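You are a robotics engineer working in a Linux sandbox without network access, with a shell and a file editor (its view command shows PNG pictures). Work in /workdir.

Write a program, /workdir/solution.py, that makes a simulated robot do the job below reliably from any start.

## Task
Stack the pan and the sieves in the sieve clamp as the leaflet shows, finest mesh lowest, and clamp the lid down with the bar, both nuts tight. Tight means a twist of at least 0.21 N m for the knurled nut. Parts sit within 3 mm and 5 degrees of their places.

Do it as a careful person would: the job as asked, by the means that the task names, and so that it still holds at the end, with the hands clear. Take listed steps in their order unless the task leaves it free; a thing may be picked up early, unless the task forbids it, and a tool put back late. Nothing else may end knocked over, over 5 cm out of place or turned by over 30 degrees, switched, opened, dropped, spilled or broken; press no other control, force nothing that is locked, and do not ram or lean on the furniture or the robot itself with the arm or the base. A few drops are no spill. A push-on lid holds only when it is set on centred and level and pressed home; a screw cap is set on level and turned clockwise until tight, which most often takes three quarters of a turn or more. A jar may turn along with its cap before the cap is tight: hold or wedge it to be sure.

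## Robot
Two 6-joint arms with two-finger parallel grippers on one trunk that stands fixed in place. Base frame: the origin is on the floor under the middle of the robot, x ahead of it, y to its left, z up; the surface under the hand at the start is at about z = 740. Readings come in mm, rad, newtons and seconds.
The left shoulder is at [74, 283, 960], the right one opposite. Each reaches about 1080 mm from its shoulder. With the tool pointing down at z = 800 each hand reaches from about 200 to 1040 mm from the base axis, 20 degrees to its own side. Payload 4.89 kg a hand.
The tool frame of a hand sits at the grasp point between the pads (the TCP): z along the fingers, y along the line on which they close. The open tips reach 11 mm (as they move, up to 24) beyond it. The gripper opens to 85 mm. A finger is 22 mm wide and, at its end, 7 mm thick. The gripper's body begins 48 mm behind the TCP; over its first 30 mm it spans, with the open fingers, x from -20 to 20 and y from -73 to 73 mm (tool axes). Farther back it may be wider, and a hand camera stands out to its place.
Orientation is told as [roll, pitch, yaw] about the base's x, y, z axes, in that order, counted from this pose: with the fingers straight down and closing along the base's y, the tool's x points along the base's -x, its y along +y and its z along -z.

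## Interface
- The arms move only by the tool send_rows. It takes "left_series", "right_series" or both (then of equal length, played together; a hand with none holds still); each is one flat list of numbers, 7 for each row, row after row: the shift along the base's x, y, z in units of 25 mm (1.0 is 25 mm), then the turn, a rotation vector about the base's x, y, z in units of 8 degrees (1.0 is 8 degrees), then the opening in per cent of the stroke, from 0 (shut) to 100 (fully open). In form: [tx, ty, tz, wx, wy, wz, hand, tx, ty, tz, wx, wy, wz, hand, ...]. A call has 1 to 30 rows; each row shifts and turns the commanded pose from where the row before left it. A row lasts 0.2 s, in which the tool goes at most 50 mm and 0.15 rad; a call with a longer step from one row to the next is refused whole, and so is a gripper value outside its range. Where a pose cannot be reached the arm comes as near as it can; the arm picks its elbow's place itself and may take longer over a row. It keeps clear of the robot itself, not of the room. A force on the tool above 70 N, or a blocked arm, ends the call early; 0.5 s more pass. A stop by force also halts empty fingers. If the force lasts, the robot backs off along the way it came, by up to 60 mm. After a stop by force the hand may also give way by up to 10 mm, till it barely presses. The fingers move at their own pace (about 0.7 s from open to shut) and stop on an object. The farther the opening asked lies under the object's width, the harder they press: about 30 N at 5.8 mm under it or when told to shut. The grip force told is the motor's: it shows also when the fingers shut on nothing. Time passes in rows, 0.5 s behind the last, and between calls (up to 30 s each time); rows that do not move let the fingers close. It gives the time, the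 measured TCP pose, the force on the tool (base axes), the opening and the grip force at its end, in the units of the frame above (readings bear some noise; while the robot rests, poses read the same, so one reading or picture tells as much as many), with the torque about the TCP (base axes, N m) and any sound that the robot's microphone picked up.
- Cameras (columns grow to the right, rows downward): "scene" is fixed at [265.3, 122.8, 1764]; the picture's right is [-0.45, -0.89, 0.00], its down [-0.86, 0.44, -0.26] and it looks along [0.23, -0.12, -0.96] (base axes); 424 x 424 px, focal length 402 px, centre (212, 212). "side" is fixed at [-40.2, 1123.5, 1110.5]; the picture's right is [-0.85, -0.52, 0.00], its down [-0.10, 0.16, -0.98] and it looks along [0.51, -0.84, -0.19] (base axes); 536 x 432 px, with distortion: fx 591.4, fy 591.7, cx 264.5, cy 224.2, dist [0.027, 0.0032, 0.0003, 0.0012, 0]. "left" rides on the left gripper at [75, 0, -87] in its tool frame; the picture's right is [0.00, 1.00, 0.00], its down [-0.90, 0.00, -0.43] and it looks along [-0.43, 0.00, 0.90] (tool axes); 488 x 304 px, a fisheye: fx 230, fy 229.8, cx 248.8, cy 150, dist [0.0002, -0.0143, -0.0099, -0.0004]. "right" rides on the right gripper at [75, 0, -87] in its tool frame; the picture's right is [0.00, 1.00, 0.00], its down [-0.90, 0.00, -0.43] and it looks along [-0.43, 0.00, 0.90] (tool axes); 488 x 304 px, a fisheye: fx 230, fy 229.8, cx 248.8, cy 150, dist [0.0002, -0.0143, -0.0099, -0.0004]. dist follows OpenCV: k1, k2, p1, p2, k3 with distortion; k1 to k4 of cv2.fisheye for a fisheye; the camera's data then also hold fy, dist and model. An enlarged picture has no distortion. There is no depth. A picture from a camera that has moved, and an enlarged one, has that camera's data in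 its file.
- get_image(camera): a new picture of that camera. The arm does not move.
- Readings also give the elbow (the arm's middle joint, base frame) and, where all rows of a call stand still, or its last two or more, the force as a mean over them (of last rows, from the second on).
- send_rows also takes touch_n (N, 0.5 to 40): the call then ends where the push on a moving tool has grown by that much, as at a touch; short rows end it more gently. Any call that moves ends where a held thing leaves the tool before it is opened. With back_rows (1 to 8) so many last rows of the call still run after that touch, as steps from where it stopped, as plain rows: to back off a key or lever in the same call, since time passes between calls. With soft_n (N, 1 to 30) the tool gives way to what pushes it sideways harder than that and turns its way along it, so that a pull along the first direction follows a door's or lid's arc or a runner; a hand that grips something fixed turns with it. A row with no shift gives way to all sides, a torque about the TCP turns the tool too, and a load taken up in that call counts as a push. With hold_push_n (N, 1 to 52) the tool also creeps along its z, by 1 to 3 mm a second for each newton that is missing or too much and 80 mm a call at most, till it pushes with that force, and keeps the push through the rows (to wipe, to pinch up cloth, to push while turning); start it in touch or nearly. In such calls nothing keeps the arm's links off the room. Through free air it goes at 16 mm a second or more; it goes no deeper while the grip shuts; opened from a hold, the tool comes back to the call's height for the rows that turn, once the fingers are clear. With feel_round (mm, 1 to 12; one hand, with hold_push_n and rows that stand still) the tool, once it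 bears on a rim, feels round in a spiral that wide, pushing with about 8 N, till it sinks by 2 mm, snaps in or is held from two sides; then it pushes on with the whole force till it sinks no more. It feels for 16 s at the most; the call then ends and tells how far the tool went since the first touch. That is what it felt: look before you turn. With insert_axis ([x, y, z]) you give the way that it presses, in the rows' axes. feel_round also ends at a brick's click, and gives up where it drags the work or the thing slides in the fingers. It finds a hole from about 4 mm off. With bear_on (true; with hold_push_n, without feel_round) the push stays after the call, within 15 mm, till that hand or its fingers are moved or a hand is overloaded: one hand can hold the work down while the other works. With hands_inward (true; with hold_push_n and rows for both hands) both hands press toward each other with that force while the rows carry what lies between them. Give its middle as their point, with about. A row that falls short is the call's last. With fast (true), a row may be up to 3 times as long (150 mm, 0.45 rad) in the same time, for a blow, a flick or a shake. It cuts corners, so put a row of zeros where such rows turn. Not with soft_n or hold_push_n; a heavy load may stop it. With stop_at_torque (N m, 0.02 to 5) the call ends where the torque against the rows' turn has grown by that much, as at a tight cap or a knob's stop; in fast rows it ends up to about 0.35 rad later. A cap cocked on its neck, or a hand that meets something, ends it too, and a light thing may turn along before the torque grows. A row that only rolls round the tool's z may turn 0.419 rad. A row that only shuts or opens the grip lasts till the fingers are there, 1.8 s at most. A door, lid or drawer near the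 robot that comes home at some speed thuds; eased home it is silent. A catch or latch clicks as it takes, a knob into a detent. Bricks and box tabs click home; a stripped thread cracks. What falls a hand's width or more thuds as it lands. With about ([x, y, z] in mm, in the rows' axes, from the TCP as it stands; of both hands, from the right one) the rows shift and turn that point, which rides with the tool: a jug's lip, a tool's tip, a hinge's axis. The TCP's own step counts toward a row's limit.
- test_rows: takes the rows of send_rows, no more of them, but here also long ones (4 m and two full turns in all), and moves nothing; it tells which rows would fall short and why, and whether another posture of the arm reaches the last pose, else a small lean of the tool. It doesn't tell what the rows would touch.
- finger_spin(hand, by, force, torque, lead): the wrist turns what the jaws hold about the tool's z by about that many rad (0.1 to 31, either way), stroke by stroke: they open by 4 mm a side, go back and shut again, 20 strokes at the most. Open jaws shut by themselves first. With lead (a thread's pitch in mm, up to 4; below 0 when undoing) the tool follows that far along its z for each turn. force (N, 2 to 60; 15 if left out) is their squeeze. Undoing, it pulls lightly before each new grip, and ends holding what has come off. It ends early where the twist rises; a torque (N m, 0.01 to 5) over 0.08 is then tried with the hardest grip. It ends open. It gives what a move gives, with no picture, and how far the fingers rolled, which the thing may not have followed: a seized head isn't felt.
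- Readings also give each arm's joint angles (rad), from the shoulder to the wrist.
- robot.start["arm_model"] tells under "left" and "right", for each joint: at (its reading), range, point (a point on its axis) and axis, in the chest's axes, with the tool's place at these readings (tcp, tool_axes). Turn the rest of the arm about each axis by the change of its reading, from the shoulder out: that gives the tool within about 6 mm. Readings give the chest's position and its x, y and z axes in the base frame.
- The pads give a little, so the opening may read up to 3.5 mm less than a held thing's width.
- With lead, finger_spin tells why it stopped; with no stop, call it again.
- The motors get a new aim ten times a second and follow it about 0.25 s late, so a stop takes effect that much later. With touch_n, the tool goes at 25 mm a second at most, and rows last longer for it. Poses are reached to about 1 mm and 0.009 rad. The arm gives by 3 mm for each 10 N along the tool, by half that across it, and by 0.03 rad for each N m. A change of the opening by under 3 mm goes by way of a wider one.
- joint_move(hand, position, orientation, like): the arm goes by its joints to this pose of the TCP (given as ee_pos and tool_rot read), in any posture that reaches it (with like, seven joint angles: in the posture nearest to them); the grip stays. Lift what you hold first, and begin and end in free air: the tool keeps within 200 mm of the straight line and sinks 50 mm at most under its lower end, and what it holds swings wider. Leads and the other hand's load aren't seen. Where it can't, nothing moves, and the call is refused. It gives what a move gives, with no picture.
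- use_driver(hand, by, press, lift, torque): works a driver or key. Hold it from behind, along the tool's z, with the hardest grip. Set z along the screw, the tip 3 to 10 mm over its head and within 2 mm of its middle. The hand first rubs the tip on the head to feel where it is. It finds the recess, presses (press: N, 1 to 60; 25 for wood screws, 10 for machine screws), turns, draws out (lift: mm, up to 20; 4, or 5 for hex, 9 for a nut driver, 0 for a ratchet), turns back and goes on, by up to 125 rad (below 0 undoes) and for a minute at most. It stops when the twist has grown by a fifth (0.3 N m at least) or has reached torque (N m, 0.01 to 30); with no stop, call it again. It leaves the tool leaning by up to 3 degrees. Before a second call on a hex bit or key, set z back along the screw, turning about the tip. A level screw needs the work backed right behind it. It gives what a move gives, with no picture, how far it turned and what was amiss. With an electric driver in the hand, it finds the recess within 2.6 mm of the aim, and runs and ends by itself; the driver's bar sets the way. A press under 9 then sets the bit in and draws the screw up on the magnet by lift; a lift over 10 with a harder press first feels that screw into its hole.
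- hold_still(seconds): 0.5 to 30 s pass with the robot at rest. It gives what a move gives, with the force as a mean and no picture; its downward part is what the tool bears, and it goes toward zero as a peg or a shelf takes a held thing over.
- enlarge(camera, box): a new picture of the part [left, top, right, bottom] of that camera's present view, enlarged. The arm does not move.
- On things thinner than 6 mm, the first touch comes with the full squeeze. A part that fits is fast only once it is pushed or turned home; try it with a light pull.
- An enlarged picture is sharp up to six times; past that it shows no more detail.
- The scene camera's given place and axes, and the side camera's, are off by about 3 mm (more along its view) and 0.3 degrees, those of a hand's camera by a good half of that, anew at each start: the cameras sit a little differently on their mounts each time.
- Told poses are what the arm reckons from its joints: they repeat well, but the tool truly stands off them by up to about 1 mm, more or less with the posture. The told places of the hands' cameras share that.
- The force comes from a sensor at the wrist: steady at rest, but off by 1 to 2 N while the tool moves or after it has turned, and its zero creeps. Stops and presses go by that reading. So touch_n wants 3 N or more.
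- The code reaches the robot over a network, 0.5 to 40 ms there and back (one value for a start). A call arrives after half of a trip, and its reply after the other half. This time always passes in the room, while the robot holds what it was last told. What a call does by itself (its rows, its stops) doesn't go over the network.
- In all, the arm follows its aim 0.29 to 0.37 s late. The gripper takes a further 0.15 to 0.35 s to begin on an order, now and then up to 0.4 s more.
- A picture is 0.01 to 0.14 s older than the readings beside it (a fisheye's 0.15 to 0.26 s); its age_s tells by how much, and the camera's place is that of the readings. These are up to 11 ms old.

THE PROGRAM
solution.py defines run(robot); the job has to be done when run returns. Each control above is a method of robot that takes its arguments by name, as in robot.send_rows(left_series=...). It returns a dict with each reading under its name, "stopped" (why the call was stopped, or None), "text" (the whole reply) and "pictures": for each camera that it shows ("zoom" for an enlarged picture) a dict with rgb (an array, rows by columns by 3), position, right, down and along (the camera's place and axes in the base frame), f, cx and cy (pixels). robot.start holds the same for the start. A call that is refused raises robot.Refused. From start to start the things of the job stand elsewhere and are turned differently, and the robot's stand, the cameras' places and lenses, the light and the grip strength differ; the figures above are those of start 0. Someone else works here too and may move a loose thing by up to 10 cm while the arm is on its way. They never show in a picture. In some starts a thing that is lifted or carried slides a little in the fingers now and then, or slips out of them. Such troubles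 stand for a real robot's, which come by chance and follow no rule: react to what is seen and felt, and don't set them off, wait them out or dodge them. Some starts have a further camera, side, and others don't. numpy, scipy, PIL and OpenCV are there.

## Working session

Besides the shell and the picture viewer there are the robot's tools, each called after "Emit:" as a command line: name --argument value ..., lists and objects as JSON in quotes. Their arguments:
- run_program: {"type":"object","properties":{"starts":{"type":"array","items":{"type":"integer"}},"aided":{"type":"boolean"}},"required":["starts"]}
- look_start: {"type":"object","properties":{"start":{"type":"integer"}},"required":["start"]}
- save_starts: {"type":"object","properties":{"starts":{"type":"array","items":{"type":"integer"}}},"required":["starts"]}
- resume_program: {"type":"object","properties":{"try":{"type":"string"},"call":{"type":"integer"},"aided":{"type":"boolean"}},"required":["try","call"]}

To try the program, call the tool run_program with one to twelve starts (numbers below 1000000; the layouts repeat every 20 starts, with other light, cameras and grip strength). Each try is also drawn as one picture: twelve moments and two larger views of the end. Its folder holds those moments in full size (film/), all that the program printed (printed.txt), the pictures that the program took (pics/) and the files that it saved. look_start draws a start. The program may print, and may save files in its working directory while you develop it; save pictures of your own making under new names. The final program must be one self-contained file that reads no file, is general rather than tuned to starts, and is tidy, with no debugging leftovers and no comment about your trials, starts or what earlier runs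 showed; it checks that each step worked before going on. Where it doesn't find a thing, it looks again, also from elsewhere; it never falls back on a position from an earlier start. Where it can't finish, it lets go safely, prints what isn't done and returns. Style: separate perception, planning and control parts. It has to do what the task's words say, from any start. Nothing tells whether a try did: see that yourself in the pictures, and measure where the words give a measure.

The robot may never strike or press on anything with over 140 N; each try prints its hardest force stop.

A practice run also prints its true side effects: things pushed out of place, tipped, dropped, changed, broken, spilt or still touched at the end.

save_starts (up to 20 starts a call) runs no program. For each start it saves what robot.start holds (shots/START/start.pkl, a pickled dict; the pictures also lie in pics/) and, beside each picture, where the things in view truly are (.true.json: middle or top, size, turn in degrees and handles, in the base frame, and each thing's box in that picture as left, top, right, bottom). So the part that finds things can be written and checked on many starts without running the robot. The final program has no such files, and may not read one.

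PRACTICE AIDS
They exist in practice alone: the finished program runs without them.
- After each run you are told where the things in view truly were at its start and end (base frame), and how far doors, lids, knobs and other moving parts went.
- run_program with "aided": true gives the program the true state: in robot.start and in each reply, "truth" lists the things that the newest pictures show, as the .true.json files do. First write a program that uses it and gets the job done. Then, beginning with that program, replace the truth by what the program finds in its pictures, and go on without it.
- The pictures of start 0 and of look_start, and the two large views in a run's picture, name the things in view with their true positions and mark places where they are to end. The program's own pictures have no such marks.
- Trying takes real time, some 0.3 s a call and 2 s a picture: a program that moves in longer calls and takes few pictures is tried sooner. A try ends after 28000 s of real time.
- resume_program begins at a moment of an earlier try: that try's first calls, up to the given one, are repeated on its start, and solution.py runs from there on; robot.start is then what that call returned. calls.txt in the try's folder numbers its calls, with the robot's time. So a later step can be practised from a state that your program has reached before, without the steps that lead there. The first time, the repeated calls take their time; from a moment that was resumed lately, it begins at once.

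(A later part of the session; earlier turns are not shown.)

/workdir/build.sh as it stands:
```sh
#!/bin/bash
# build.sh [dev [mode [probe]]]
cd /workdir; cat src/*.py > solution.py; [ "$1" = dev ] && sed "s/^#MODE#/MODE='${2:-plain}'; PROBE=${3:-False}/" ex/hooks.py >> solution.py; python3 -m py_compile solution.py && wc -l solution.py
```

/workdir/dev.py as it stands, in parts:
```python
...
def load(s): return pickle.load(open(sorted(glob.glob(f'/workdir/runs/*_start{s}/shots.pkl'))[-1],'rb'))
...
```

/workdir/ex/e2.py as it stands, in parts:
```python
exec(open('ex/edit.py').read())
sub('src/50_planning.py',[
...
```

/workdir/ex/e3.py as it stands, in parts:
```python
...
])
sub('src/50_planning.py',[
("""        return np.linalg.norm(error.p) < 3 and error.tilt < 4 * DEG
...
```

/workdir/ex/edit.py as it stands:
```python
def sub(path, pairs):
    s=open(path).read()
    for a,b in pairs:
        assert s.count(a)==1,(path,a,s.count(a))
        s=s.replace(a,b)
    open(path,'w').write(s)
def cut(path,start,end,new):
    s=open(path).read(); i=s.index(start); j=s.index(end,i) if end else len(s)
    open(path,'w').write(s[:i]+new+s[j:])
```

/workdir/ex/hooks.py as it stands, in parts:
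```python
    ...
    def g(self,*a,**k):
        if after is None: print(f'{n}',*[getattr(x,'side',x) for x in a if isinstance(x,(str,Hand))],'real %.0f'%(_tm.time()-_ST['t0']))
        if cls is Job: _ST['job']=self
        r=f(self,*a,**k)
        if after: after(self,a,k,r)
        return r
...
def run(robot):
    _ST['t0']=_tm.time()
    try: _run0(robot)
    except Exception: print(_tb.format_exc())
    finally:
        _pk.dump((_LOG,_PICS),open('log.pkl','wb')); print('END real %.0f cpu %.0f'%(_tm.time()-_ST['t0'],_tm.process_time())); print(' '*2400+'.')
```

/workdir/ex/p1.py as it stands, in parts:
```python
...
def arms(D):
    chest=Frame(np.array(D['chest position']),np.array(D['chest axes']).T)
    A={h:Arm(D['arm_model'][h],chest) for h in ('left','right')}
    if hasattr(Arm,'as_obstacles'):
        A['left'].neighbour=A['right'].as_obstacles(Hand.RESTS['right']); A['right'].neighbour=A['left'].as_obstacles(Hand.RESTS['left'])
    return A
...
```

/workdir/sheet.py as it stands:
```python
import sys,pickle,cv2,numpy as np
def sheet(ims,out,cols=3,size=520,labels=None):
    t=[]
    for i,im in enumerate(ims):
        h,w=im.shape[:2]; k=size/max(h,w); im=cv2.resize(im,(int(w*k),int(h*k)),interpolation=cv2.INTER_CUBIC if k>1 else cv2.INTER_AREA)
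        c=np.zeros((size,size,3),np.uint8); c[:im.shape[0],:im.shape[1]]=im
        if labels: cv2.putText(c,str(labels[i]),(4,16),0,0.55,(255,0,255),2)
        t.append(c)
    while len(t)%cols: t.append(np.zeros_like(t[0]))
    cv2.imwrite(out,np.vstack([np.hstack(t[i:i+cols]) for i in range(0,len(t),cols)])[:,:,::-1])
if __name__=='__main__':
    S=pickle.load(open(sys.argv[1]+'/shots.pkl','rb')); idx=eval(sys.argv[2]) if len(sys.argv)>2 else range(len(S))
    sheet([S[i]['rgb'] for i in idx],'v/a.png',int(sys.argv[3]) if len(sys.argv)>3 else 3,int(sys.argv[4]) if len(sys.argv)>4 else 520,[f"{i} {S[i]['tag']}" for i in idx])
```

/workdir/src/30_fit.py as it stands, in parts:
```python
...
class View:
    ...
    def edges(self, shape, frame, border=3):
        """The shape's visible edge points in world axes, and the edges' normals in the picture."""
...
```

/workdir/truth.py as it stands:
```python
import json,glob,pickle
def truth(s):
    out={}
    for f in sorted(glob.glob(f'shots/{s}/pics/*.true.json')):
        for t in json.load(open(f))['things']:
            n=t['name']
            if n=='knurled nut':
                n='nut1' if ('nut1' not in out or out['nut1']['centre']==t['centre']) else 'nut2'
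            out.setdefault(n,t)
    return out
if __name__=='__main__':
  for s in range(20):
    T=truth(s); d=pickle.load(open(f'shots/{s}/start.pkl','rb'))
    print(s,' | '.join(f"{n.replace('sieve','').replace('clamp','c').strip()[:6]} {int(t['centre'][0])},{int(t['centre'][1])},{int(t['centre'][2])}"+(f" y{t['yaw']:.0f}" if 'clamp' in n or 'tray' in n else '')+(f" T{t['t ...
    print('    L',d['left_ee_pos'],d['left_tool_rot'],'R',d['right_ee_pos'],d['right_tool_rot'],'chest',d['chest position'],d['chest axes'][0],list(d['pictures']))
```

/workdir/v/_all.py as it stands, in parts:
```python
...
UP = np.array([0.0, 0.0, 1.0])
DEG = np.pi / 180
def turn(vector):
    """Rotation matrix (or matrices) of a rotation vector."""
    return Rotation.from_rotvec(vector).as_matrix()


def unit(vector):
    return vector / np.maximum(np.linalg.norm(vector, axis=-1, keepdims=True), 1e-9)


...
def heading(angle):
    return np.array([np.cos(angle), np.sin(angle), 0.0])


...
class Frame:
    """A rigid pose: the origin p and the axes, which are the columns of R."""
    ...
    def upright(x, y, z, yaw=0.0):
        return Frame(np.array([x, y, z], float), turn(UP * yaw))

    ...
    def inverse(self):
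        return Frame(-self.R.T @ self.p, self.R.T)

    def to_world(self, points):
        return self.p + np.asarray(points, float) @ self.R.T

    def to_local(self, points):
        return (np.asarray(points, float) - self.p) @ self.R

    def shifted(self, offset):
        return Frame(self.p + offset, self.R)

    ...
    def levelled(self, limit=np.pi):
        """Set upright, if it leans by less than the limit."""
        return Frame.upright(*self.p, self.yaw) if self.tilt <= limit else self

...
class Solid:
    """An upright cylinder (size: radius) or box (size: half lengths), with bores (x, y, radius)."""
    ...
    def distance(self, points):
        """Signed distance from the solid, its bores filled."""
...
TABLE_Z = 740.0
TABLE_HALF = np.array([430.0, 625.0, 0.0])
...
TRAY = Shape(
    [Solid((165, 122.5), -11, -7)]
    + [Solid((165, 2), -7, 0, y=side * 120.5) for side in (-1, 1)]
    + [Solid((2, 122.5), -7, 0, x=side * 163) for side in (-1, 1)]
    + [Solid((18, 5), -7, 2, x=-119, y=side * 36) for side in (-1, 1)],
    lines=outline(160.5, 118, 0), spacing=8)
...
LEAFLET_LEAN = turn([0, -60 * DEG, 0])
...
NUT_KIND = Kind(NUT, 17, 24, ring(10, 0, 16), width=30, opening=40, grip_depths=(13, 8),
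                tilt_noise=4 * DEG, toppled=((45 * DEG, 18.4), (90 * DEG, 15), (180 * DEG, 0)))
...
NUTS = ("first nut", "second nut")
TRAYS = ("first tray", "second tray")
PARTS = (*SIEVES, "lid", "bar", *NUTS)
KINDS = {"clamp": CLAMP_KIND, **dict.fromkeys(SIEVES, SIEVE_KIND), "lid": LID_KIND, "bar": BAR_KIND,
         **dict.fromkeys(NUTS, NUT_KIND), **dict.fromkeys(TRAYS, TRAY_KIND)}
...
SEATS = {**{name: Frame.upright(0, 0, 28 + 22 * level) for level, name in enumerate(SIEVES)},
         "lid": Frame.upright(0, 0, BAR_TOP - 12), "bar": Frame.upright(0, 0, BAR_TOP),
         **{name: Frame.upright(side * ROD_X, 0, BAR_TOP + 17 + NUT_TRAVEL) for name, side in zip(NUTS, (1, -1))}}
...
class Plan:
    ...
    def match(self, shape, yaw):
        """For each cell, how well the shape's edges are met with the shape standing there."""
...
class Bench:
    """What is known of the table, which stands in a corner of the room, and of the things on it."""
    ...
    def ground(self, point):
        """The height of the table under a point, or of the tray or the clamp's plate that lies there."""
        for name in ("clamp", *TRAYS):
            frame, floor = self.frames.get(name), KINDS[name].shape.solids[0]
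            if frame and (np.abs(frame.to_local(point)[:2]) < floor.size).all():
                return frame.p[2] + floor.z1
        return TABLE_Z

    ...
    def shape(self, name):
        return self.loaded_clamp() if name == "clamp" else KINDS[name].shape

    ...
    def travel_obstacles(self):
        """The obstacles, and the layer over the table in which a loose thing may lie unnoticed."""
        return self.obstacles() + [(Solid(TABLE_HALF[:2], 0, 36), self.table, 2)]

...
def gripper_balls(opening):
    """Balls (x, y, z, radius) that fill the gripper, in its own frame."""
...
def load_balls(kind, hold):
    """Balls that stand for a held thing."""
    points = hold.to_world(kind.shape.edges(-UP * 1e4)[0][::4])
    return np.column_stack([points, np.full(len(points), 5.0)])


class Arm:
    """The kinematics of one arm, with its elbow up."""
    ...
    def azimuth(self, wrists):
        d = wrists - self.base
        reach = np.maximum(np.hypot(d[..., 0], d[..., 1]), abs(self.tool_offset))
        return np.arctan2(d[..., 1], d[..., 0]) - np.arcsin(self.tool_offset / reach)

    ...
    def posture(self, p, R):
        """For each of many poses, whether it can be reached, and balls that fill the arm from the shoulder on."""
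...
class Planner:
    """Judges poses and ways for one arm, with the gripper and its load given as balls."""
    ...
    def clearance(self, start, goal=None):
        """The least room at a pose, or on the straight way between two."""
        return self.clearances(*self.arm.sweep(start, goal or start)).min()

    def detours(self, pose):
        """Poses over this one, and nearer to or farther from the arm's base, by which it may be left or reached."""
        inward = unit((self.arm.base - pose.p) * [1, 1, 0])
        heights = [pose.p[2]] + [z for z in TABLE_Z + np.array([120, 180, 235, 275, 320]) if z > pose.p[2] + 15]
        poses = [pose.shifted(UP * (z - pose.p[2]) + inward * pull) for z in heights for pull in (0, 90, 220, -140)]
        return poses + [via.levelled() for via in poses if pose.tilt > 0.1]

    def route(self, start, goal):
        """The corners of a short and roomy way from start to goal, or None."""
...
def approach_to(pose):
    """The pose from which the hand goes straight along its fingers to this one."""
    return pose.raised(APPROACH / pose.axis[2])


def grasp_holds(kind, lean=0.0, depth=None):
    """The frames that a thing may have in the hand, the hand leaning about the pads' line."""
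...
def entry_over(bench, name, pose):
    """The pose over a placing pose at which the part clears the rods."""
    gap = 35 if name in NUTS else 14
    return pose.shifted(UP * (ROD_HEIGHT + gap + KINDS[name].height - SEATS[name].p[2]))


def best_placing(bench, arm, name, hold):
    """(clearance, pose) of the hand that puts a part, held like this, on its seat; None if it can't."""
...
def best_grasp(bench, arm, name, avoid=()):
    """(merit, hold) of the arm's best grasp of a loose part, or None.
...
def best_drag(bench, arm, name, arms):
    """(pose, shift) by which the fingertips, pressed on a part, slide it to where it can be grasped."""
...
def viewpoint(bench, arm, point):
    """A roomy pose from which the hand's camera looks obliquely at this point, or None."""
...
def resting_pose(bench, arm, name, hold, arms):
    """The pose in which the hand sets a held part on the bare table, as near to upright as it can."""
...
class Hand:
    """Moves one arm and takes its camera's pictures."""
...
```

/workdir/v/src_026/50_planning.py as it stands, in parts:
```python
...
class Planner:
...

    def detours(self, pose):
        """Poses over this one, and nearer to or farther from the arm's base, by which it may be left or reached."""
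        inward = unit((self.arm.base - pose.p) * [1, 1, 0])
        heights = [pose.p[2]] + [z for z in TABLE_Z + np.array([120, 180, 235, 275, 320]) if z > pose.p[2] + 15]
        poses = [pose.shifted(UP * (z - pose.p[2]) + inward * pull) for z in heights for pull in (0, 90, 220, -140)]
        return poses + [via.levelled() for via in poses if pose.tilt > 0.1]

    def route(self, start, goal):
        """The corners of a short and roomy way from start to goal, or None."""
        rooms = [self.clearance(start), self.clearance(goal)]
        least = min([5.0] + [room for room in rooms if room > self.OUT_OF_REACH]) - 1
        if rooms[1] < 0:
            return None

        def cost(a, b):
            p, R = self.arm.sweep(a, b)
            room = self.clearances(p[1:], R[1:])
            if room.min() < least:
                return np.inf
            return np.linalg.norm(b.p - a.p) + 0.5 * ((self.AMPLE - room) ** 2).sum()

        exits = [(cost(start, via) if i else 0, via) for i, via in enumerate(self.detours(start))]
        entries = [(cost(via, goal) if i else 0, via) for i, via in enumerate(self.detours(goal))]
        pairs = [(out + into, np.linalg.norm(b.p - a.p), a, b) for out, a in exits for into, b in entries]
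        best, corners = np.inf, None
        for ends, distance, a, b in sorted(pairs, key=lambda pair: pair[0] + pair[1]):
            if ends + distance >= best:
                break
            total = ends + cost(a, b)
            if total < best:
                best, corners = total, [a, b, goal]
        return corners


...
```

View /workdir/v/a.png

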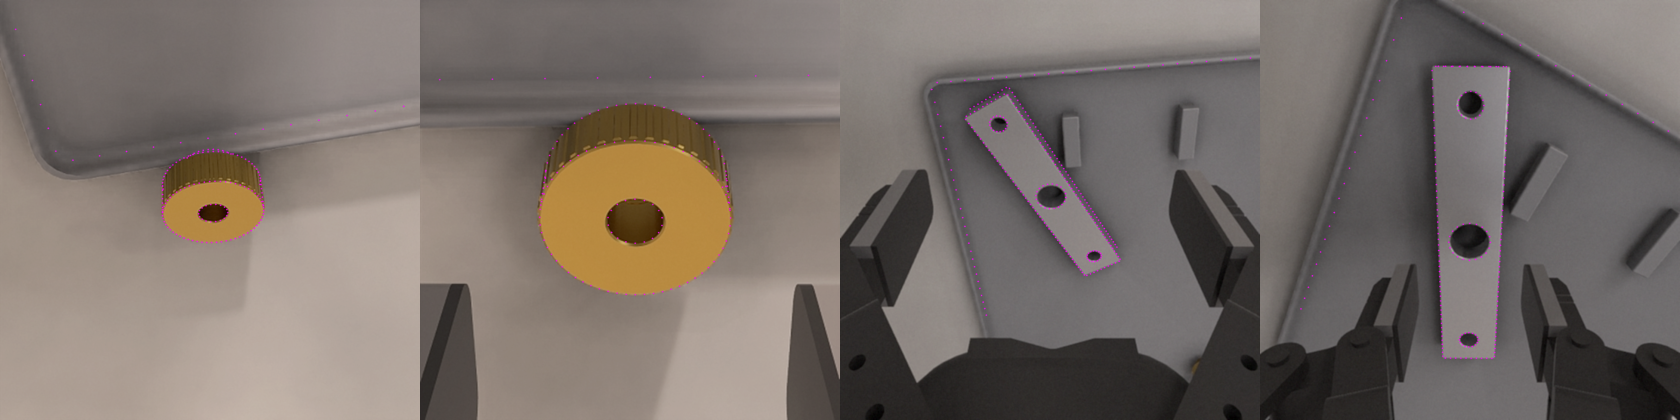

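```bash
cd /workdir && sed -n 1,16p ex/p1.py; cat ex/p3.py; python3 - <<'E'
exec(open('dev.py').read())
TB={0:(668,48),1:(720,-100),2:(720,-100),3:(668,-4),4:(620,48),5:(720,-4),6:(668,48),7:(668,-52),8:(668,-50),9:(668,48),10:(668,0),11:(620,0),12:(620,-100),13:(668,-52),14:(668,-52),15:(668,-150),16:(668,-150),17:(620,-52),18:(668,-52),19:(668,-52)}
import collections
A=collections.defaultdict(list); gaps=[]
for s in range(20):
    T=truth(s)
    for n,t in T.items(): A[n].append(t['centre'][:2]+list(np.array(t['centre'][:2])-TB[s]))
    R=[t for n,t in T.items() if t['size'][0]==76]
    gaps.append(min(np.hypot(*(np.array(a['centre'][:2])-b['centre'][:2]))-76 for a,b in itertools.combinations(R,2)))
for n,a in A.items(): print(n,np.min(a,0),np.max(a,0))
print(np.sort(gaps).round())
print([ (pickle.load(open(f'shots/{s}/start.pkl','rb'))['chest position']) for s in (0,1,2,165,190)])
E
```

```text
exec(open('dev.py').read())
names={'pan':'sieve pan','lid':'sieve lid','bar':'clamp bar','first nut':'nut1','second nut':'nut2','clamp':'sieve clamp','first tray':'sieve tray','second tray':'sieve clamp tray'}
def arms(D):
    chest=Frame(np.array(D['chest position']),np.array(D['chest axes']).T)
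    A={h:Arm(D['arm_model'][h],chest) for h in ('left','right')}
    if hasattr(Arm,'as_obstacles'):
        A['left'].neighbour=A['right'].as_obstacles(Hand.RESTS['right']); A['right'].neighbour=A['left'].as_obstacles(Hand.RESTS['left'])
    return A
if __name__=='__main__':
  D=pickle.load(open('shots/6/start.pkl','rb')); A=arms(D)
  for h,a in A.items():
    print(vars(a)); T=toolframe(D,h); ok,b=a.posture(T.p[None],T.R[None]); print(ok,b[0,6],D[h+'_elbow'])
  T=toolframe({'right_ee_pos':(756.4,-368.4,917.2),'right_tool_rot':[0.045,-0.248,1.293]},'right')
  ok,b=A['right'].posture(T.p[None],T.R[None]); print(ok,b[0,:,1]-b[0,:,3])
  for s in range(100,120):
    S=load(s); T=truth(s-100); t0=time.time()
exec(open('ex/p1.py').read().split("if __name__")[0])
from multiprocessing import Pool
cv2.setNumThreads(1)
def one(s):
    D=pickle.load(open(f'shots/{s-100}/start.pkl','rb')); A=arms(D)
    S=load(s); T=truth(s-100); t0=time.time()
    tb=find_table(View(S[4]),[View(S[i]) for i in (1,3)]); B=Bench(tb); out=[]
    for h,a in A.items():
        P=Planner(a,gripper_balls(85),B.travel_obstacles()); r=P.route(toolframe(D,h),Hand.RESTS[h])
        out.append(f"{h[0]}: st {P.clearance(toolframe(D,h)):.0f} rest {P.clearance(Hand.RESTS[h]):.0f} {'ok' if r else 'NOROUTE'}")
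    B.leaflet=find_leaflet(View(S[4]),tb)
    for n in KINDS:
        t=T[names.get(n,n)]; z=t['foot_top_z'][0] if not t['tilt'] else t['centre'][2]-t['size'][2]/2
        B.frames[n]=Frame.upright(*t['centre'][:2],z+KINDS[n].height,wrap(t['yaw']*DEG+(n in TRAYS)*np.pi/2,np.pi))
    out.append(f"spots {len(B.free_spots(SIEVE_KIND))} {len(B.free_spots(BAR_KIND))}")
    for n in PARTS:
        r=[(g,h) for h,a in A.items() if (g:=best_grasp(B,a,n))]
        if r:
            (m,hold),h=max(r,key=lambda g:g[0][0]); a=A[h]; kind=KINDS[n]
            v=viewpoint(B,a,B.frames[n].p); g=B.frames[n]@hold.inverse()
            P=Planner(a,gripper_balls(85),B.travel_obstacles())
            if v is None: out.append(n+':noview')
            elif not P.route(Hand.RESTS[h],v): out.append(n+':r-v')
            elif not Planner(a,gripper_balls(kind.opening),B.travel_obstacles()).route(v,approach_to(g)): out.append(n+':v-g')
            B.frames.pop(n)
            P=Planner(a,np.vstack([gripper_balls(kind.width),load_balls(kind,hold)]),B.travel_obstacles())
            pl=best_placing(B,a,n,hold)
            goal=entry_over(B,n,pl[1]) if pl else resting_pose(B,a,n,hold,A.values())
            if goal is None: out.append(n+':norest')
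            else:
                if not pl: goal=goal.shifted(UP*45)
                if not P.route(g.shifted(UP*45),goal): out.append(n+':g-p')
                if not Planner(a,gripper_balls(kind.opening),B.travel_obstacles()).route(goal,Hand.RESTS[h]): out.append(n+':p-r')
        else: B.frames.pop(n)
        B.stacked.append(n)
    return f'{s} '+' | '.join(out)+' t %.1f'%(time.time()-t0)
print('\n'.join(Pool(2).map(one,range(100,120))))
sieve clamp [ 532. -178. -184.  -66.] [781. 104. 107.  56.]
sieve pan [ 344. -408. -276. -327.] [785. -36. 117. -10.]
purple sieve [ 438.  -60. -230.   17.] [862. 249. 155. 329.]
blue sieve [ 331. -134. -289.   16.] [781. 391. 113. 423.]
green sieve [ 440. -474. -228. -363.] [853.   4. 139.  56.]
yellow sieve [ 522.  -70. -165.   30.] [793. 422. 125. 474.]
orange sieve [ 458.   11. -210.   11.] [1030.  393.  310.  379.]
red sieve [ 378. -146. -290.  -40.] [776. 264. 108. 330.]
sieve lid [ 394.   -4. -274.   96.] [695. 381.  27. 367.]
clamp bar [ 412. -521. -256. -430.] [912.  39. 199.  20.]
nut1 [ 417. -475. -251. -444.] [ 841. -146.  172.  -91.]
nut2 [ 367. -528. -253. -404.] [956. -30. 288. -78.]
sieve tray [628. 117. -11. 261.] [746. 321.  28. 311.]
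sieve clamp tray [ 635. -435.  -10. -320.] [ 745. -210.   29. -258.]
sieve stack leaflet [ 925. -142.  305.   -5.] [978.  45. 310.  88.]
[21. 21. 22. 24. 29. 29. 30. 31. 31. 32. 32. 32. 32. 32. 32. 32. 32. 55. 59. 60.]
[[0.1, 0.1, 959.9], [0.0, -0.0, 960.0], [-0.1, -0.0, 960.0], [0.1, 0.1, 960.0], [-0.0, -0.1, 959.8]]
```

```bash
cd /workdir && cat > ex/p4.py <<'E'
exec(open('ex/p1.py').read().split("if __name__")[0])
from multiprocessing import Pool
cv2.setNumThreads(1)
D=pickle.load(open('shots/6/start.pkl','rb')); A=arms(D); AR=list(A.values())
NOM={'pan':(27,-220),'purple sieve':(137,215),'blue sieve':(-80,327),'green sieve':(27,-115-100),'yellow sieve':(27,215),'orange sieve':(137,327),'red sieve':(-80,215),'lid':(27,327),'bar':(-92,-280),'first nut':(110,-330),'second nut':(110,-230)}
def layout(seed):
    r=np.random.default_rng(seed)
    tb=Frame.upright(r.choice([620,668,720]),r.choice([48,0,-52,-100,-150]),740); B=Bench(tb)
    B.leaflet=tb@Frame(np.array([r.uniform(195,218),r.uniform(-30,85),2]),LEAFLET_LEAN)
    for n,y in zip(TRAYS,(280,-285)): B.frames[n]=tb@Frame.upright(r.uniform(-10,28),y+r.uniform(-20,30),11,r.uniform(-.08,.08)*(r.random()<.4))
    def gap(n,f,rims):
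        pts=f.to_world(np.vstack([KINDS[n].shape.edges(UP*1e4)[0],[[0,0,-3]]])); g=[]
        for m,fr in B.frames.items():
            if m in TRAYS:
                g+=[s.distance(fr.to_local(np.c_[pts[:,:2],np.full(len(pts),748.)])).min()+rims for s in TRAY.solids[1:]]
            else: g+=[s.distance(fr.to_local(pts)).min() for s in KINDS[m].shape.solids]
        loc=B.leaflet.p; d=pts-loc
        g.append(Solid((100,215),-1e3,1e3,x=100).distance(d).min())
        g.append(-Solid(TABLE_HALF[:2],-1e3,1e3).distance(tb.to_local(pts)).max()-40)
        return min(g)
    while True:
        f=tb@Frame.upright(r.uniform(-190,110),r.uniform(-70,60),18,r.uniform(-np.pi/2,np.pi/2))
        if f.p[0]>520 and gap('clamp',f,15)>20: B.frames['clamp']=f; break
    for n in r.permutation(PARTS):
        n=str(n)
        while True:
            p=tb.to_world([*NOM[n],0])+heading(r.uniform(0,7))*320*r.random()**.6
            f=Frame.upright(p[0],p[1],B.ground(p)+KINDS[n].height,r.uniform(-np.pi/2,np.pi/2))
            if 330<p[0]<1030 and -530<p[1]<430 and gap(n,f,19)>20: B.frames[n]=f; break
    return B
def sim(seed):
    B=layout(seed); out=[]; t0=time.time(); fail=None
    for n in PARTS:
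        kind=KINDS[n]
        for k in range(5):
            if not any(viewpoint(B,a,B.frames[n].p) for a in AR): fail=n+':noview'; break
            r=[(g,h) for h,a in A.items() if (g:=best_grasp(B,a,n))]
            if not r:
                d=next((d for a in AR if (d:=best_drag(B,a,n,AR))),None)
                if not d: fail=n+':nograsp'; break
                B.frames[n]=B.frames[n].shifted(d[1]); out.append(n[:3]+':drag'); continue
            (m,hold),h=max(r,key=lambda g:g[0][0]); a=A[h]; g=B.frames[n]@hold.inverse()
            v=viewpoint(B,a,B.frames[n].p)
            if v and not Planner(a,gripper_balls(85),B.travel_obstacles()).route(Hand.RESTS[h],v): out.append(n+':R-V')
            if not Planner(a,gripper_balls(kind.opening),B.travel_obstacles()).route(v or Hand.RESTS[h],approach_to(g)): out.append(n+':V-G')
            old=B.frames.pop(n)
            pl=best_placing(B,a,n,hold)
            rest=None if pl else resting_pose(B,a,n,hold,AR)
            if not pl and rest is None: fail=n+':norest'; B.frames[n]=old; break
            goal=entry_over(B,n,pl[1]) if pl else rest.shifted(UP*45)
            if pl and n=='bar': goal=goal.shifted(goal.R[:,1]*32*np.sign(goal.R[:,1]@(a.base-goal.p)))
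            if not Planner(a,np.vstack([gripper_balls(kind.width),load_balls(kind,hold)]),B.travel_obstacles()).route(g.shifted(UP*45),goal): out.append(n+':G-P')
            if pl: break
            B.frames[n]=rest@hold; out.append(n[:3]+':relay')
        else: fail=n+':loop'
        if fail: 
            fail+=f" at {B.frames[n].p.round()} tb {B.table.p[:2]} clamp {B.frames['clamp'].p[:2].round()} yaw {B.frames['clamp'].yaw/DEG:.0f}"; break
        B.stacked.append(n)
    return seed,fail,out,time.time()-t0
if __name__=='__main__':
    a,b=map(int,sys.argv[1:3]); nf=0
    for seed,fail,out,t in Pool(2).imap_unordered(sim,range(a,b)):
        odd=[o for o in out if not o.endswith((':relay',':drag'))]
        if fail or odd: print(seed,'FAIL' if fail else '',fail,' '.join(out),f'{t:.0f}s',flush=True); nf+=bool(fail)
    print('fails',nf,'of',b-a)
E
time timeout 560 python3 ex/p4.py 0 60
```

```text
14  None green sieve:G-P 13s
44 FAIL first nut:loop at [629.  32. 757.] tb [720.  48.] clamp [800.  46.] yaw -55 pan:relay fir:relay fir:relay fir:relay fir:relay fir:relay 18s
45 FAIL first nut:loop at [599. -38. 757.] tb [720. -52.] clamp [782. -28.] yaw 5 fir:relay fir:relay fir:relay fir:relay fir:relay 17s
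fails 2 of 60
real	8m11.879s
user	16m1.358s
sys	0m3.671s
```

```bash
cd /workdir && cat > ex/p5.py <<'E'
exec(open('ex/p1.py').read().split("if __name__")[0])
D=pickle.load(open('shots/6/start.pkl','rb')); A=arms(D)
a=A['left']; print({k:(np.round(v,1) if not isinstance(v,list) else '') for k,v in vars(a).items()})
def spare(a,p):
    # how far outward the pose could go with margin 0
    old=Arm.STRETCH_MARGIN; Arm.STRETCH_MARGIN=0
    out=unit((p-a.base)*[1,1,0]); ds=np.arange(-150,400.); P=p+ds[:,None]*out
    R=turn(UP*a.azimuth(P)[:,None]); ok,_=a.posture(P,R); Arm.STRETCH_MARGIN=old
    return ds[ok].max() if ok.any() else -999
def rep(tag,f):
    o=[]
    for n in NUTS:
        pose=f@SEATS[n]@grasp_holds(NUT_KIND)[0].inverse()
        o.append([max(spare(a,pose.p+UP*dz) for a in A.values()) for dz in (0,28)])
    print(tag,f.p[:2],round(f.yaw/DEG),min(o))
for s in range(20):
    t=truth(s)['sieve clamp']; rep(s,Frame.upright(*t['centre'][:2],758,t['yaw']*DEG))
rep('a',Frame.upright(800,46,758,-55*DEG)); rep('b',Frame.upright(782,-28,758,5*DEG))
E
python3 ex/p5.py
```

```text
{'base': array([ 60.2, 420. , 960.1]), 'shoulder_offset': np.float64(-138.0), 'forearm_offset': np.float64(-7.0), 'tool_offset': np.float64(-134.0), 'upper': np.float64(425.0), 'fore': np.float64(392.0), 'wrist': np.float64(99.9), 'tool': np.float64(242.0), 'neighbour': ''}
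0 [544.  64.] 77 [np.float64(260.0), np.float64(250.0)]
1 [ 536. -152.] -30 [np.float64(308.0), np.float64(298.0)]
2 [ 775. -101.] 109 [np.float64(97.0), np.float64(88.0)]
3 [704.  49.] -164 [np.float64(100.0), np.float64(91.0)]
4 [598. 104.] 170 [np.float64(205.0), np.float64(196.0)]
5 [781. -70.] -9 [np.float64(35.0), np.float64(25.0)]
6 [690.  62.] -90 [np.float64(131.0), np.float64(121.0)]
7 [662. -91.] -171 [np.float64(143.0), np.float64(134.0)]
8 [599. -47.] -141 [np.float64(171.0), np.float64(161.0)]
9 [532.  52.] 56 [np.float64(282.0), np.float64(272.0)]
10 [775.  -6.] 72 [np.float64(67.0), np.float64(58.0)]
11 [703. -17.] -22 [np.float64(91.0), np.float64(82.0)]
12 [ 692. -166.] -177 [np.float64(148.0), np.float64(138.0)]
13 [558. -55.] 121 [np.float64(262.0), np.float64(252.0)]
14 [580. -98.] -143 [np.float64(214.0), np.float64(205.0)]
15 [ 775. -137.] 73 [np.float64(79.0), np.float64(69.0)]
16 [ 684. -178.] -95 [np.float64(189.0), np.float64(180.0)]
17 [665. -80.] 13 [np.float64(134.0), np.float64(125.0)]
18 [721. -39.] 45 [np.float64(70.0), np.float64(60.0)]
19 [669. -33.] -127 [np.float64(126.0), np.float64(116.0)]
a [800.  46.] -55 [np.float64(8.0), np.float64(-1.0)]
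b [782. -28.] 5 [np.float64(9.0), np.float64(0.0)]
```

```bash
cd /workdir && cat > ex/p6.py <<'E'
exec(open('ex/p4.py').read().split("if __name__=='__main__':\n    a,b")[0])
B=layout(14); n='green sieve'
for m in PARTS[:3]: B.frames.pop(m); B.stacked.append(m)
kind=KINDS[n]
r=[(g,h) for h,a in A.items() if (g:=best_grasp(B,a,n))]
(m,hold),h=max(r,key=lambda g:g[0][0]); a=A[h]; g=B.frames[n]@hold.inverse(); print(h,m,g.p,g.yaw/DEG,g.tilt/DEG,B.table.p,B.leaflet.p,B.frames['clamp'].p,B.frames['clamp'].yaw/DEG)
B.frames.pop(n); goal=entry_over(B,n,best_placing(B,a,n,hold)[1]); print(goal.p,goal.yaw/DEG)
P=Planner(a,np.vstack([gripper_balls(kind.width),load_balls(kind,hold)]),B.travel_obstacles())
s=g.shifted(UP*45); print(P.clearance(s),P.clearance(goal))
for v in P.detours(s): print(v.p,round(P.clearance(s,v),1),end=' | ')
for k in (25,50,75): print(k,P.route(s.shifted(UP*k),goal) is not None)
E
python3 ex/p6.py
```

```text
left 102.28458032592525 [ 673.58 -252.21  763.5 ] -109.6333131015848 0.0 [ 620. -150.  740.] [823.3  -99.18 742.  ] [ 549.63 -154.07  758.  ] -48.830287002547685
[ 549.63 -154.07  983.5 ] -98.83028700254769
8.0 23.284271247461902
[ 673.58 -252.21  808.5 ] 8.0 | [ 612.92 -185.73  808.5 ] -17.1 | [525.29 -89.7  808.5 ] -20.2 | [ 767.95 -355.63  808.5 ] -10000.0 | [ 673.58 -252.21  860.  ] -10000.0 | [ 612.92 -185.73  860.  ] -17.1 | [525.29 -89.7  860.  ] -18.9 | [ 767.95 -355.63  860.  ] -10000.0 | [ 673.58 -252.21  920.  ] -10000.0 | [ 612.92 -185.73  920.  ] -17.8 | [525.29 -89.7  920.  ] -17.3 | [ 767.95 -355.63  920.  ] -10000.0 | [ 673.58 -252.21  975.  ] -10000.0 | [ 612.92 -185.73  975.  ] -18.5 | [525.29 -89.7  975.  ] -20.8 | [ 767.95 -355.63  975.  ] -10000.0 | [ 673.58 -252.21 1015.  ] -10000.0 | [ 612.92 -185.73 1015.  ] -12.5 | [ 525.29  -89.7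  1015.  ] -18.3 | [ 767.95 -355.63 1015.  ] -10000.0 | [ 673.58 -252.21 1060.  ] -10000.0 | [ 612.92 -185.73 1060.  ] -7.6 | [ 525.29  -89.7  1060.  ] -18.8 | [ 767.95 -355.63 1060.  ] -10000.0 | 25 False
50 False
75 False
```

```bash
cd /workdir && python3 - <<'E'
exec(open('ex/edit.py').read())
sub('src/50_planning.py',[('''        poses = [pose.shifted(UP * (z - pose.p[2]) + inward * pull) for z in heights for pull in (0, 90, 220, -140)]
''','''        poses = [pose.shifted(UP * (z - pose.p[2]) + inward * pull)
                 for z in heights for pull in (0, 35, 90, 220, -140)]
''')])
E
python3 ex/p6.py | tail -4 | cut -c1-900; (timeout 3000 python3 ex/p4.py 60 200 > v/p4.txt 2>&1 &) ; sleep 5; echo started
```

```text
8.0 23.284271247461902
[ 673.58 -252.21  808.5 ] 8.0 | [ 649.99 -226.36  808.5 ] -13.7 | [ 612.92 -185.73  808.5 ] -17.1 | [525.29 -89.7  808.5 ] -20.2 | [ 767.95 -355.63  808.5 ] -10000.0 | [ 673.58 -252.21  860.  ] -10000.0 | [ 649.99 -226.36  860.  ] -13.7 | [ 612.92 -185.73  860.  ] -17.1 | [525.29 -89.7  860.  ] -18.9 | [ 767.95 -355.63  860.  ] -10000.0 | [ 673.58 -252.21  920.  ] -10000.0 | [ 649.99 -226.36  920.  ] -4.3 | [ 612.92 -185.73  920.  ] -17.8 | [525.29 -89.7  920.  ] -17.3 | [ 767.95 -355.63  920.  ] -10000.0 | [ 673.58 -252.21  975.  ] -10000.0 | [ 649.99 -226.36  975.  ] 4.0 | [ 612.92 -185.73  975.  ] -18.5 | [525.29 -89.7  975.  ] -20.8 | [ 767.95 -355.63  975.  ] -10000.0 | [ 673.58 -252.21 1015.  ] -10000.0 | [ 649.99 -226.36 1015.  ] -10000.0 | [ 612.92 -185.73 1015.  ] -12.5 | [ 525.29  -89.7  1015.  ] -18.3 | [ 767.95 -355.63 1015.  ] -10000.0 | [ 673.58 -252.21 1060.  ] -10000.0 | 
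50 False
75 False
started
```

```bash
cd /workdir && pkill -f ex/p4.py; python3 - <<'E'
exec(open('ex/edit.py').read())
cut('src/50_planning.py',"    def detours(self, pose):","        rooms = [self.clearance(start)",'''    def detours(self, pose, asides):
        """Poses over this one, and nearer to or farther from the arm's base, by which it may be left or reached."""
        inward = unit((self.arm.base - pose.p) * [1, 1, 0])
        heights = [pose.p[2]] + [z for z in TABLE_Z + np.array([120, 180, 235, 275, 320]) if z > pose.p[2] + 15]
        poses = [pose.shifted(UP * (z - pose.p[2]) + inward * pull + np.cross(UP, inward) * aside)
                 for z, pull, aside in itertools.product(heights, (0, 40, 90, 220, -140), asides)]
        return poses + [via.levelled() for via in poses if pose.tilt > 0.1]

    def route(self, start, goal):
        """The corners of a short and roomy way from start to goal, or None."""
        return self.route_by(start, goal, (0,)) or self.route_by(start, goal, (0, -150, -70, 70, 150))

    def route_by(self, start, goal, asides):
''')
sub('src/50_planning.py',[("self.detours(start))","self.detours(start, asides))"),("self.detours(goal))","self.detours(goal, asides))")])
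sub('ex/p6.py',[("for v in P.detours(s): print(v.p,round(P.clearance(s,v),1),end=' | ')","t=time.time(); print([c.p for c in P.route(s,goal)],time.time()-t)")])
E
python3 ex/p6.py | tail -4 | cut -c1-900; (timeout 3000 python3 ex/p4.py 60 160 > v/p4.txt 2>&1 &) ; sleep 560; cat v/p4.txt
```

```text
[array([ 757.43, -121.56,  920.  ]), array([ 602.9 , -108.65,  983.5 ]), array([ 549.63, -154.07,  983.5 ])] 1.1549503803253174
25 True
50 True
75 True
89 FAIL first nut:loop at [629. -98. 757.] tb [720. -52.] clamp [ 806. -102.] yaw 45 pur:relay ora:relay lid:relay fir:relay fir:relay fir:relay fir:relay fir:relay 25s
91 FAIL first nut:loop at [599.  44. 757.] tb [720.   0.] clamp [781.  45.] yaw -4 pan:relay fir:relay fir:relay fir:relay fir:relay fir:relay 22s
```

```bash
cd /workdir && python3 - <<'E'
import glob,re
import numpy as np
n=0
for f in sorted(glob.glob('runs/0[12]*/printed.txt')):
    if not 16<=int(f[5:8])<=27 or f[5:8] in('019','022','023','026'): continue
    o=[]; n+=1
    for l in open(f):
        m=re.match(r'\s+fit#\d+ measure_hold\S* (\w+) p\[(.*?)\] d\[(.*?)\] tilt ([\d.]+)',l)
        if m:
            d=np.array(m[3].split(),float)
            if np.linalg.norm(d)>3: o.append(f"{m[1][0]}({d[0]:.0f},{d[2]:.0f})")
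        if 'left the fingers' in l: o.append('OUT:'+l.split(':')[0])
    if o: print(f[5:17],' '.join(o))
print(n)
E
cat v/p4.txt
```

```text
016_start121 S(-0,-4) OUT:bar OUT:bar
016_start123 S(0,-3)
017_start121 L(-0,-11)
017_start125 S(-1,-4) L(-1,-6)
017_start131 B(0,-3)
017_start132 B(0,-4)
018_start121 S(-0,-4)
018_start137 L(-0,-4)
018_start139 S(0,-5)
018_start140 OUT:first nut
018_start146 B(0,-4) OUT:first nut
021_start141 B(-1,-4)
021_start142 S(-0,-4) S(0,-4)
021_start145 S(-0,-5)
027_start206 B(1,-4)
41
89 FAIL first nut:loop at [629. -98. 757.] tb [720. -52.] clamp [ 806. -102.] yaw 45 pur:relay ora:relay lid:relay fir:relay fir:relay fir:relay fir:relay fir:relay 25s
91 FAIL first nut:loop at [599.  44. 757.] tb [720.   0.] clamp [781.  45.] yaw -4 pan:relay fir:relay fir:relay fir:relay fir:relay fir:relay 22s
```

```bash
cd /workdir && for i in $(seq 56); do grep -q fails v/p4.txt && break; sleep 10; done; cat v/p4.txt; sed -i "s/print(' '\*2400+'.')/pass/" ex/hooks.py; grep -n "END real" ex/hooks.py
```

```text
89 FAIL first nut:loop at [629. -98. 757.] tb [720. -52.] clamp [ 806. -102.] yaw 45 pur:relay ora:relay lid:relay fir:relay fir:relay fir:relay fir:relay fir:relay 25s
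91 FAIL first nut:loop at [599.  44. 757.] tb [720.   0.] clamp [781.  45.] yaw -4 pan:relay fir:relay fir:relay fir:relay fir:relay fir:relay 22s
116 FAIL bar:nograsp at [ 644. -462.  752.] tb [620.  48.] clamp [622.  57.] yaw -67  21s
fails 3 of 100
146:        _pk.dump((_LOG,_PICS),open('log.pkl','wb')); print('END real %.0f cpu %.0f'%(_tm.time()-_ST['t0'],_tm.process_time())); pass
```

```bash
cd /workdir && sed -i "s/_tm.process_time())); pass/_tm.process_time())); print(' '*2400+'.')/" ex/hooks.py && ./build.sh dev plain
```

```text
1904 solution.py
```

Emit:
run_program --starts '[211,212,213,214,215,216,217,218,219,220,221,222]'

```text
start 211: the program ran to its end; ended at 1044 s after 328 calls; force stops 0; side effects: none; picture: runs/028_start211/film.png
truly, at the start (base frame, mm): sieve clamp middle [703.0, -17.0, 843.0], turned -22.0 degrees; sieve pan middle [344.0, -153.0, 754.0], turned -89.0 degrees; purple sieve middle [754.0, 186.0, 758.0], turned -65.0 degrees; blue sieve middle [537.0, 326.0, 758.0], turned -90.0 degrees; green sieve middle [662.0, -295.0, 758.0], turned 52.0 degrees; yellow sieve middle [645.0, 214.0, 758.0], turned -90.0 degrees; orange sieve middle [498.0, 12.0, 754.0], turned 44.0 degrees; red sieve middle [537.0, 214.0, 758.0], turned -90.0 degrees; sieve lid middle [645.0, 326.0, 761.0], turned -90.0 degrees; clamp bar middle [566.0, -336.0, 757.0], turned -79.0 degrees; knurled nut middle [526.0, -147.0, 750.0], turned 22.0 degrees; knurled nut middle [754.0, -358.0, 752.0], turned 16.0 degrees; sieve clamp tray middle [645.0, -280.0, 746.0], turned -90.0 degrees; sieve tray middle [645.0, 270.0, 745.0], turned -90.0 degrees; sieve stack leaflet middle [925.0, 41.0, 873.0], turned -91.0 degrees
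truly, at the end (base frame, mm): sieve clamp middle [703.0, -17.0, 843.0], turned -22.0 degrees; sieve pan middle [703.0, -16.0, 772.0], turned -22.0 degrees; purple sieve middle [703.0, -16.0, 794.0], turned 157.0 degrees; blue sieve middle [703.0, -16.0, 816.0], turned 157.0 degrees; green sieve middle [703.0, -16.0, 838.0], turned 157.0 degrees; yellow sieve middle [704.0, -16.0, 860.0], turned 157.0 degrees; orange sieve middle [703.0, -16.0, 882.0], turned -22.0 degrees; red sieve middle [703.0, -17.0, 904.0], turned -23.0 degrees; sieve lid middle [702.0, -17.0, 929.0], turned -112.0 degrees; clamp bar middle [703.0, -17.0, 927.0], turned 158.0 degrees; knurled nut middle [645.0, 7.0, 941.0], turned 6.0 degrees; knurled nut middle [760.0, -40.0, 941.0], turned 95.0 degrees; sieve clamp tray middle [646.0, -280.0, 746.0], turned -90.0 degrees
0 tilt 0.0 F[-0.3, -0.4, -0.1] w 44.0 t 1044.3   err [-0.2  0.6 -0.1]
Done.
END real 1649 cpu 127
                                                                                                                                                                                                                                                                                                                                                                                                                                                                                                                                                                                                                                                                                                                                                                                                                                                                                                                                                                                                                                                                                                                                                                                                                                                                                                                                                                                                                                                                                               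                                                                                                                                                                                                                                                                                                                                                                                                                                                                                                                                                                                                                                                                                                                                                                                                                                                                                                                                                                                                 .

start 212: the program ran to its end; ended at 952 s after 286 calls; force stops 0; side effects: none; picture: runs/028_start212/film.png
truly, at the start (base frame, mm): sieve clamp middle [692.0, -166.0, 843.0], turned -177.0 degrees; sieve pan middle [423.0, -268.0, 754.0], turned -124.0 degrees; purple sieve middle [751.0, 109.0, 758.0], turned -92.0 degrees; blue sieve middle [331.0, 37.0, 754.0], turned 11.0 degrees; green sieve middle [642.0, -335.0, 758.0], turned -43.0 degrees; yellow sieve middle [657.0, 82.0, 758.0], turned -97.0 degrees; orange sieve middle [754.0, 221.0, 758.0], turned -92.0 degrees; red sieve middle [540.0, 230.0, 758.0], turned -77.0 degrees; sieve lid middle [646.0, 224.0, 761.0], turned -92.0 degrees; clamp bar middle [506.0, -80.0, 746.0], turned 94.0 degrees; knurled nut middle [536.0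, -303.0, 752.0], turned 119.0 degrees; knurled nut middle [561.0, -436.0, 752.0], turned 115.0 degrees; sieve tray middle [645.0, 168.0, 745.0], turned -92.0 degrees; sieve clamp tray middle [645.0, -380.0, 746.0], turned -90.0 degrees; sieve stack leaflet middle [925.0, -105.0, 873.0], turned -90.0 degrees
truly, at the end (base frame, mm): sieve clamp middle [692.0, -166.0, 843.0], turned -177.0 degrees; sieve pan middle [692.0, -165.0, 772.0], turned 3.0 degrees; purple sieve middle [692.0, -166.0, 794.0], turned -177.0 degrees; blue sieve middle [692.0, -166.0, 816.0], turned 1.0 degrees; green sieve middle [693.0, -166.0, 838.0], turned 4.0 degrees; yellow sieve middle [693.0, -166.0, 860.0], turned -176.0 degrees; orange sieve middle [692.0, -166.0, 882.0], turned -178.0 degrees; red sieve middle [692.0, -166.0, 904.0], turned -178.0 degrees; sieve lid middle [692.0, -166.0, 929.0], turned -134.0 degrees; clamp bar middle [691.0, -166.0, 927.0], turned -177.0 degrees; knurled nut middle [630.0, -169.0, 941.0], turned 4.0 degrees; knurled nut middle [754.0, -163.0, 941.0], turned -177.0 degrees; sieve clamp tray middle [645.0, -380.0, 746.0], turned -90.0 degrees
aw 90 tilt 0.1 F[-1.4, 0.5, 1.2] w 44.9 t 952.3   err [ 0.3 -0.6  0. ]
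Done.
END real 1696 cpu 99
                                                                                                                                                                                                                                                                                                                                                                                                                                                                                                                                                                                                                                                                                                                                                                                                                                                                                                                                                                                                                                                                                                                                                                                                                                                                                                                                                                                                                                                                                                                                                                                                                                                                                                                                                                                                                                                                                                                                                                                                                                                                                                                                                                                                                                                                                                                                                                                                                                                                     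                           .

start 213: the program ran to its end; ended at 986 s after 300 calls; force stops 0; side effects: none; picture: runs/028_start213/film.png
truly, at the start (base frame, mm): sieve clamp middle [558.0, -55.0, 843.0], turned 121.0 degrees; sieve pan middle [760.0, -254.0, 758.0], turned 21.0 degrees; purple sieve middle [767.0, 35.0, 754.0], turned -19.0 degrees; blue sieve middle [585.0, 320.0, 758.0], turned -93.0 degrees; green sieve middle [779.0, -415.0, 758.0], turned -20.0 degrees; yellow sieve middle [613.0, 422.0, 756.0], turned 169.0 degrees; orange sieve middle [458.0, 146.0, 754.0], turned 27.0 degrees; red sieve middle [776.0, -92.0, 754.0], turned -50.0 degrees; sieve lid middle [693.0, 315.0, 761.0], turned -93.0 degrees; clamp bar middle [684.0, -335.0, 750.0], turned 178.0 degrees; knurled nut middle [671.0, -437.0, 752.0], turned 80.0 degrees; knurled nut middle [626.0, -388.0, 752.0], turned 95.0 degrees; sieve clamp tray middle [697.0, -333.0, 746.0], turned -90.0 degrees; sieve tray middle [690.0, 259.0, 745.0], turned -93.0 degrees
truly, at the end (base frame, mm): sieve clamp middle [558.0, -55.0, 843.0], turned 121.0 degrees; sieve pan middle [558.0, -56.0, 772.0], turned -58.0 degrees; purple sieve middle [558.0, -55.0, 794.0], turned -58.0 degrees; blue sieve middle [558.0, -56.0, 816.0], turned -59.0 degrees; green sieve middle [558.0, -56.0, 838.0], turned 121.0 degrees; yellow sieve middle [559.0, -56.0, 860.0], turned 120.0 degrees; orange sieve middle [559.0, -55.0, 882.0], turned -59.0 degrees; red sieve middle [558.0, -55.0, 904.0], turned -58.0 degrees; sieve lid middle [558.0, -56.0, 929.0], turned -106.0 degrees; clamp bar middle [558.0, -55.0, 927.0], turned 121.0 degrees; knurled nut middle [590.0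, -108.0, 941.0], turned -165.0 degrees; knurled nut middle [526.0, -3.0, 941.0], turned 62.0 degrees
aw 90 tilt 0.2 F[1.6, 0.2, 1.1] w 45.3 t 986.1   err [-1.  -0.1 -0.5]
Done.
END real 1699 cpu 112
                                                                                                                                                                                                                                                                                                                                                                                                                                                                                                                                                                                                                                                                                                                                                                                                                                                                                                                                                                                                                                                                                                                                                                                                                                                                                                                                                                                                                                                                                                                                                                                                                                                                                                                                                                                                                                                                                                                                                                                                                                                                                                                                                                                                                                                                                        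                                                                                                                                                                                                        .

start 214: the program ran to its end; ended at 1061 s after 315 calls; force stops 0; side effects: none; picture: runs/028_start214/film.png
truly, at the start (base frame, mm): sieve clamp middle [580.0, -98.0, 843.0], turned -143.0 degrees; sieve pan middle [772.0, -134.0, 754.0], turned -102.0 degrees; purple sieve middle [586.0, 55.0, 754.0], turned 179.0 degrees; blue sieve middle [573.0, 304.0, 758.0], turned -92.0 degrees; green sieve middle [742.0, 4.0, 754.0], turned 176.0 degrees; yellow sieve middle [680.0, 162.0, 758.0], turned 129.0 degrees; orange sieve middle [788.0, 297.0, 758.0], turned -92.0 degrees; red sieve middle [569.0, 192.0, 758.0], turned -92.0 degrees; sieve lid middle [681.0, 300.0, 761.0], turned -92.0 degrees; clamp bar middle [531.0, -289.0, 757.0], turned -94.0 degrees; knurled nut middle [638.0, -384.0, 752.0], turned 139.0 degrees; knurled nut middle [645.0, -440.0, 753.0], turned -31.0 degrees; sieve clamp tray middle [695.0, -330.0, 746.0], turned -90.0 degrees; sieve tray middle [679.0, 244.0, 745.0], turned -92.0 degrees
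truly, at the end (base frame, mm): sieve clamp middle [580.0, -98.0, 843.0], turned -143.0 degrees; sieve pan middle [580.0, -99.0, 772.0], turned -144.0 degrees; purple sieve middle [581.0, -99.0, 794.0], turned -143.0 degrees; blue sieve middle [580.0, -99.0, 816.0], turned -143.0 degrees; green sieve middle [581.0, -99.0, 838.0], turned -144.0 degrees; yellow sieve middle [581.0, -99.0, 860.0], turned -145.0 degrees; orange sieve middle [581.0, -98.0, 882.0], turned -144.0 degrees; red sieve middle [581.0, -98.0, 904.0], turned -144.0 degrees; sieve lid middle [580.0, -98.0, 929.0], turned -145.0 degrees; clamp bar middle [580.0, -98.0, 927.0], turned 37.0 degrees; knurled nut middle [530.0, -135.0, 941.0], turned 99.0 degrees; knurled nut middle [629.0, -61.0, 941.0], turned 25.0 degrees
 90 tilt 0.1 F[-0.7, -0.6, 0.1] w 45.2 t 1060.7   err [ 0.8 -0.1 -0.1]
Done.
END real 1893 cpu 94
                                                                                                                                                                                                                                                                                                                                                                                                                                                                                                                                                                                                                                                                                                                                                                                                                                                                                                                                                                                                                                                                                                                                                                                                                                                                                                                                                                                                                                                                                                                                                          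                                                                                                                                                                                                                                                                                                                                                                                                                                                                                                                                                                                                                                                                                                                                                                                                                                                                                                                                      .

start 215: the program ran to its end; ended at 913 s after 283 calls; force stops 0; side effects: none; picture: runs/028_start215/film.png
truly, at the start (base frame, mm): sieve clamp middle [775.0, -137.0, 843.0], turned 73.0 degrees; sieve pan middle [667.0, -347.0, 758.0], turned -54.0 degrees; purple sieve middle [803.0, 64.0, 758.0], turned -90.0 degrees; blue sieve middle [538.0, -134.0, 754.0], turned 10.0 degrees; green sieve middle [799.0, -419.0, 758.0], turned -143.0 degrees; yellow sieve middle [581.0, 201.0, 758.0], turned -28.0 degrees; orange sieve middle [803.0, 176.0, 758.0], turned -90.0 degrees; red sieve middle [661.0, 47.0, 758.0], turned -86.0 degrees; sieve lid middle [695.0, 176.0, 761.0], turned -90.0 degrees; clamp bar middle [412.0, -167.0, 746.0], turned 125.0 degrees; knurled nut middle [512.0, -475.0, 750.0], turned -84.0 degrees; knurled nut middle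 [625.0, -528.0, 752.0], turned -110.0 degrees; sieve tray middle [695.0, 120.0, 745.0], turned -90.0 degrees; sieve clamp tray middle [689.0, -426.0, 746.0], turned -90.0 degrees
truly, at the end (base frame, mm): sieve clamp middle [775.0, -137.0, 843.0], turned 73.0 degrees; sieve pan middle [775.0, -136.0, 772.0], turned -108.0 degrees; purple sieve middle [775.0, -136.0, 794.0], turned -108.0 degrees; blue sieve middle [776.0, -136.0, 816.0], turned 71.0 degrees; green sieve middle [775.0, -136.0, 838.0], turned -108.0 degrees; yellow sieve middle [776.0, -137.0, 860.0], turned -108.0 degrees; orange sieve middle [774.0, -137.0, 882.0], turned -108.0 degrees; red sieve middle [776.0, -137.0, 904.0], turned -108.0 degrees; sieve lid middle [776.0, -137.0, 929.0], turned -107.0 degrees; clamp bar middle [775.0, -137.0, 927.0], turned -107.0 degrees; knurled nut middle [757.0, -196.0, 941.0], turned -136.0 degrees; knurled nut middle [794.0, -77.0, 941.0], turned 56.0 degrees
 90 tilt 0.3 F[-1.0, -1.6, -1.5] w 45.1 t 913.1   err [-0.3  0.8  0.2]
Done.
END real 1729 cpu 93
                                                                                                                                                                                                                                                                                                                                                                                                                                                                                                                                                                                                                                                                                                                                                                                                                                                                                                                                                                                                                                                                                                                                                                                                                                                                                                                                                            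                                                                                                                                                                                                                                                                                                                                                                                                                                                                                                                                                                                                                                                                                                                                                                                                                                                                                                                                                                                                                                                                                                                                    .

start 216: the program ran to its end; ended at 948 s after 287 calls; force stops 0; side effects: none; picture: runs/028_start216/film.png
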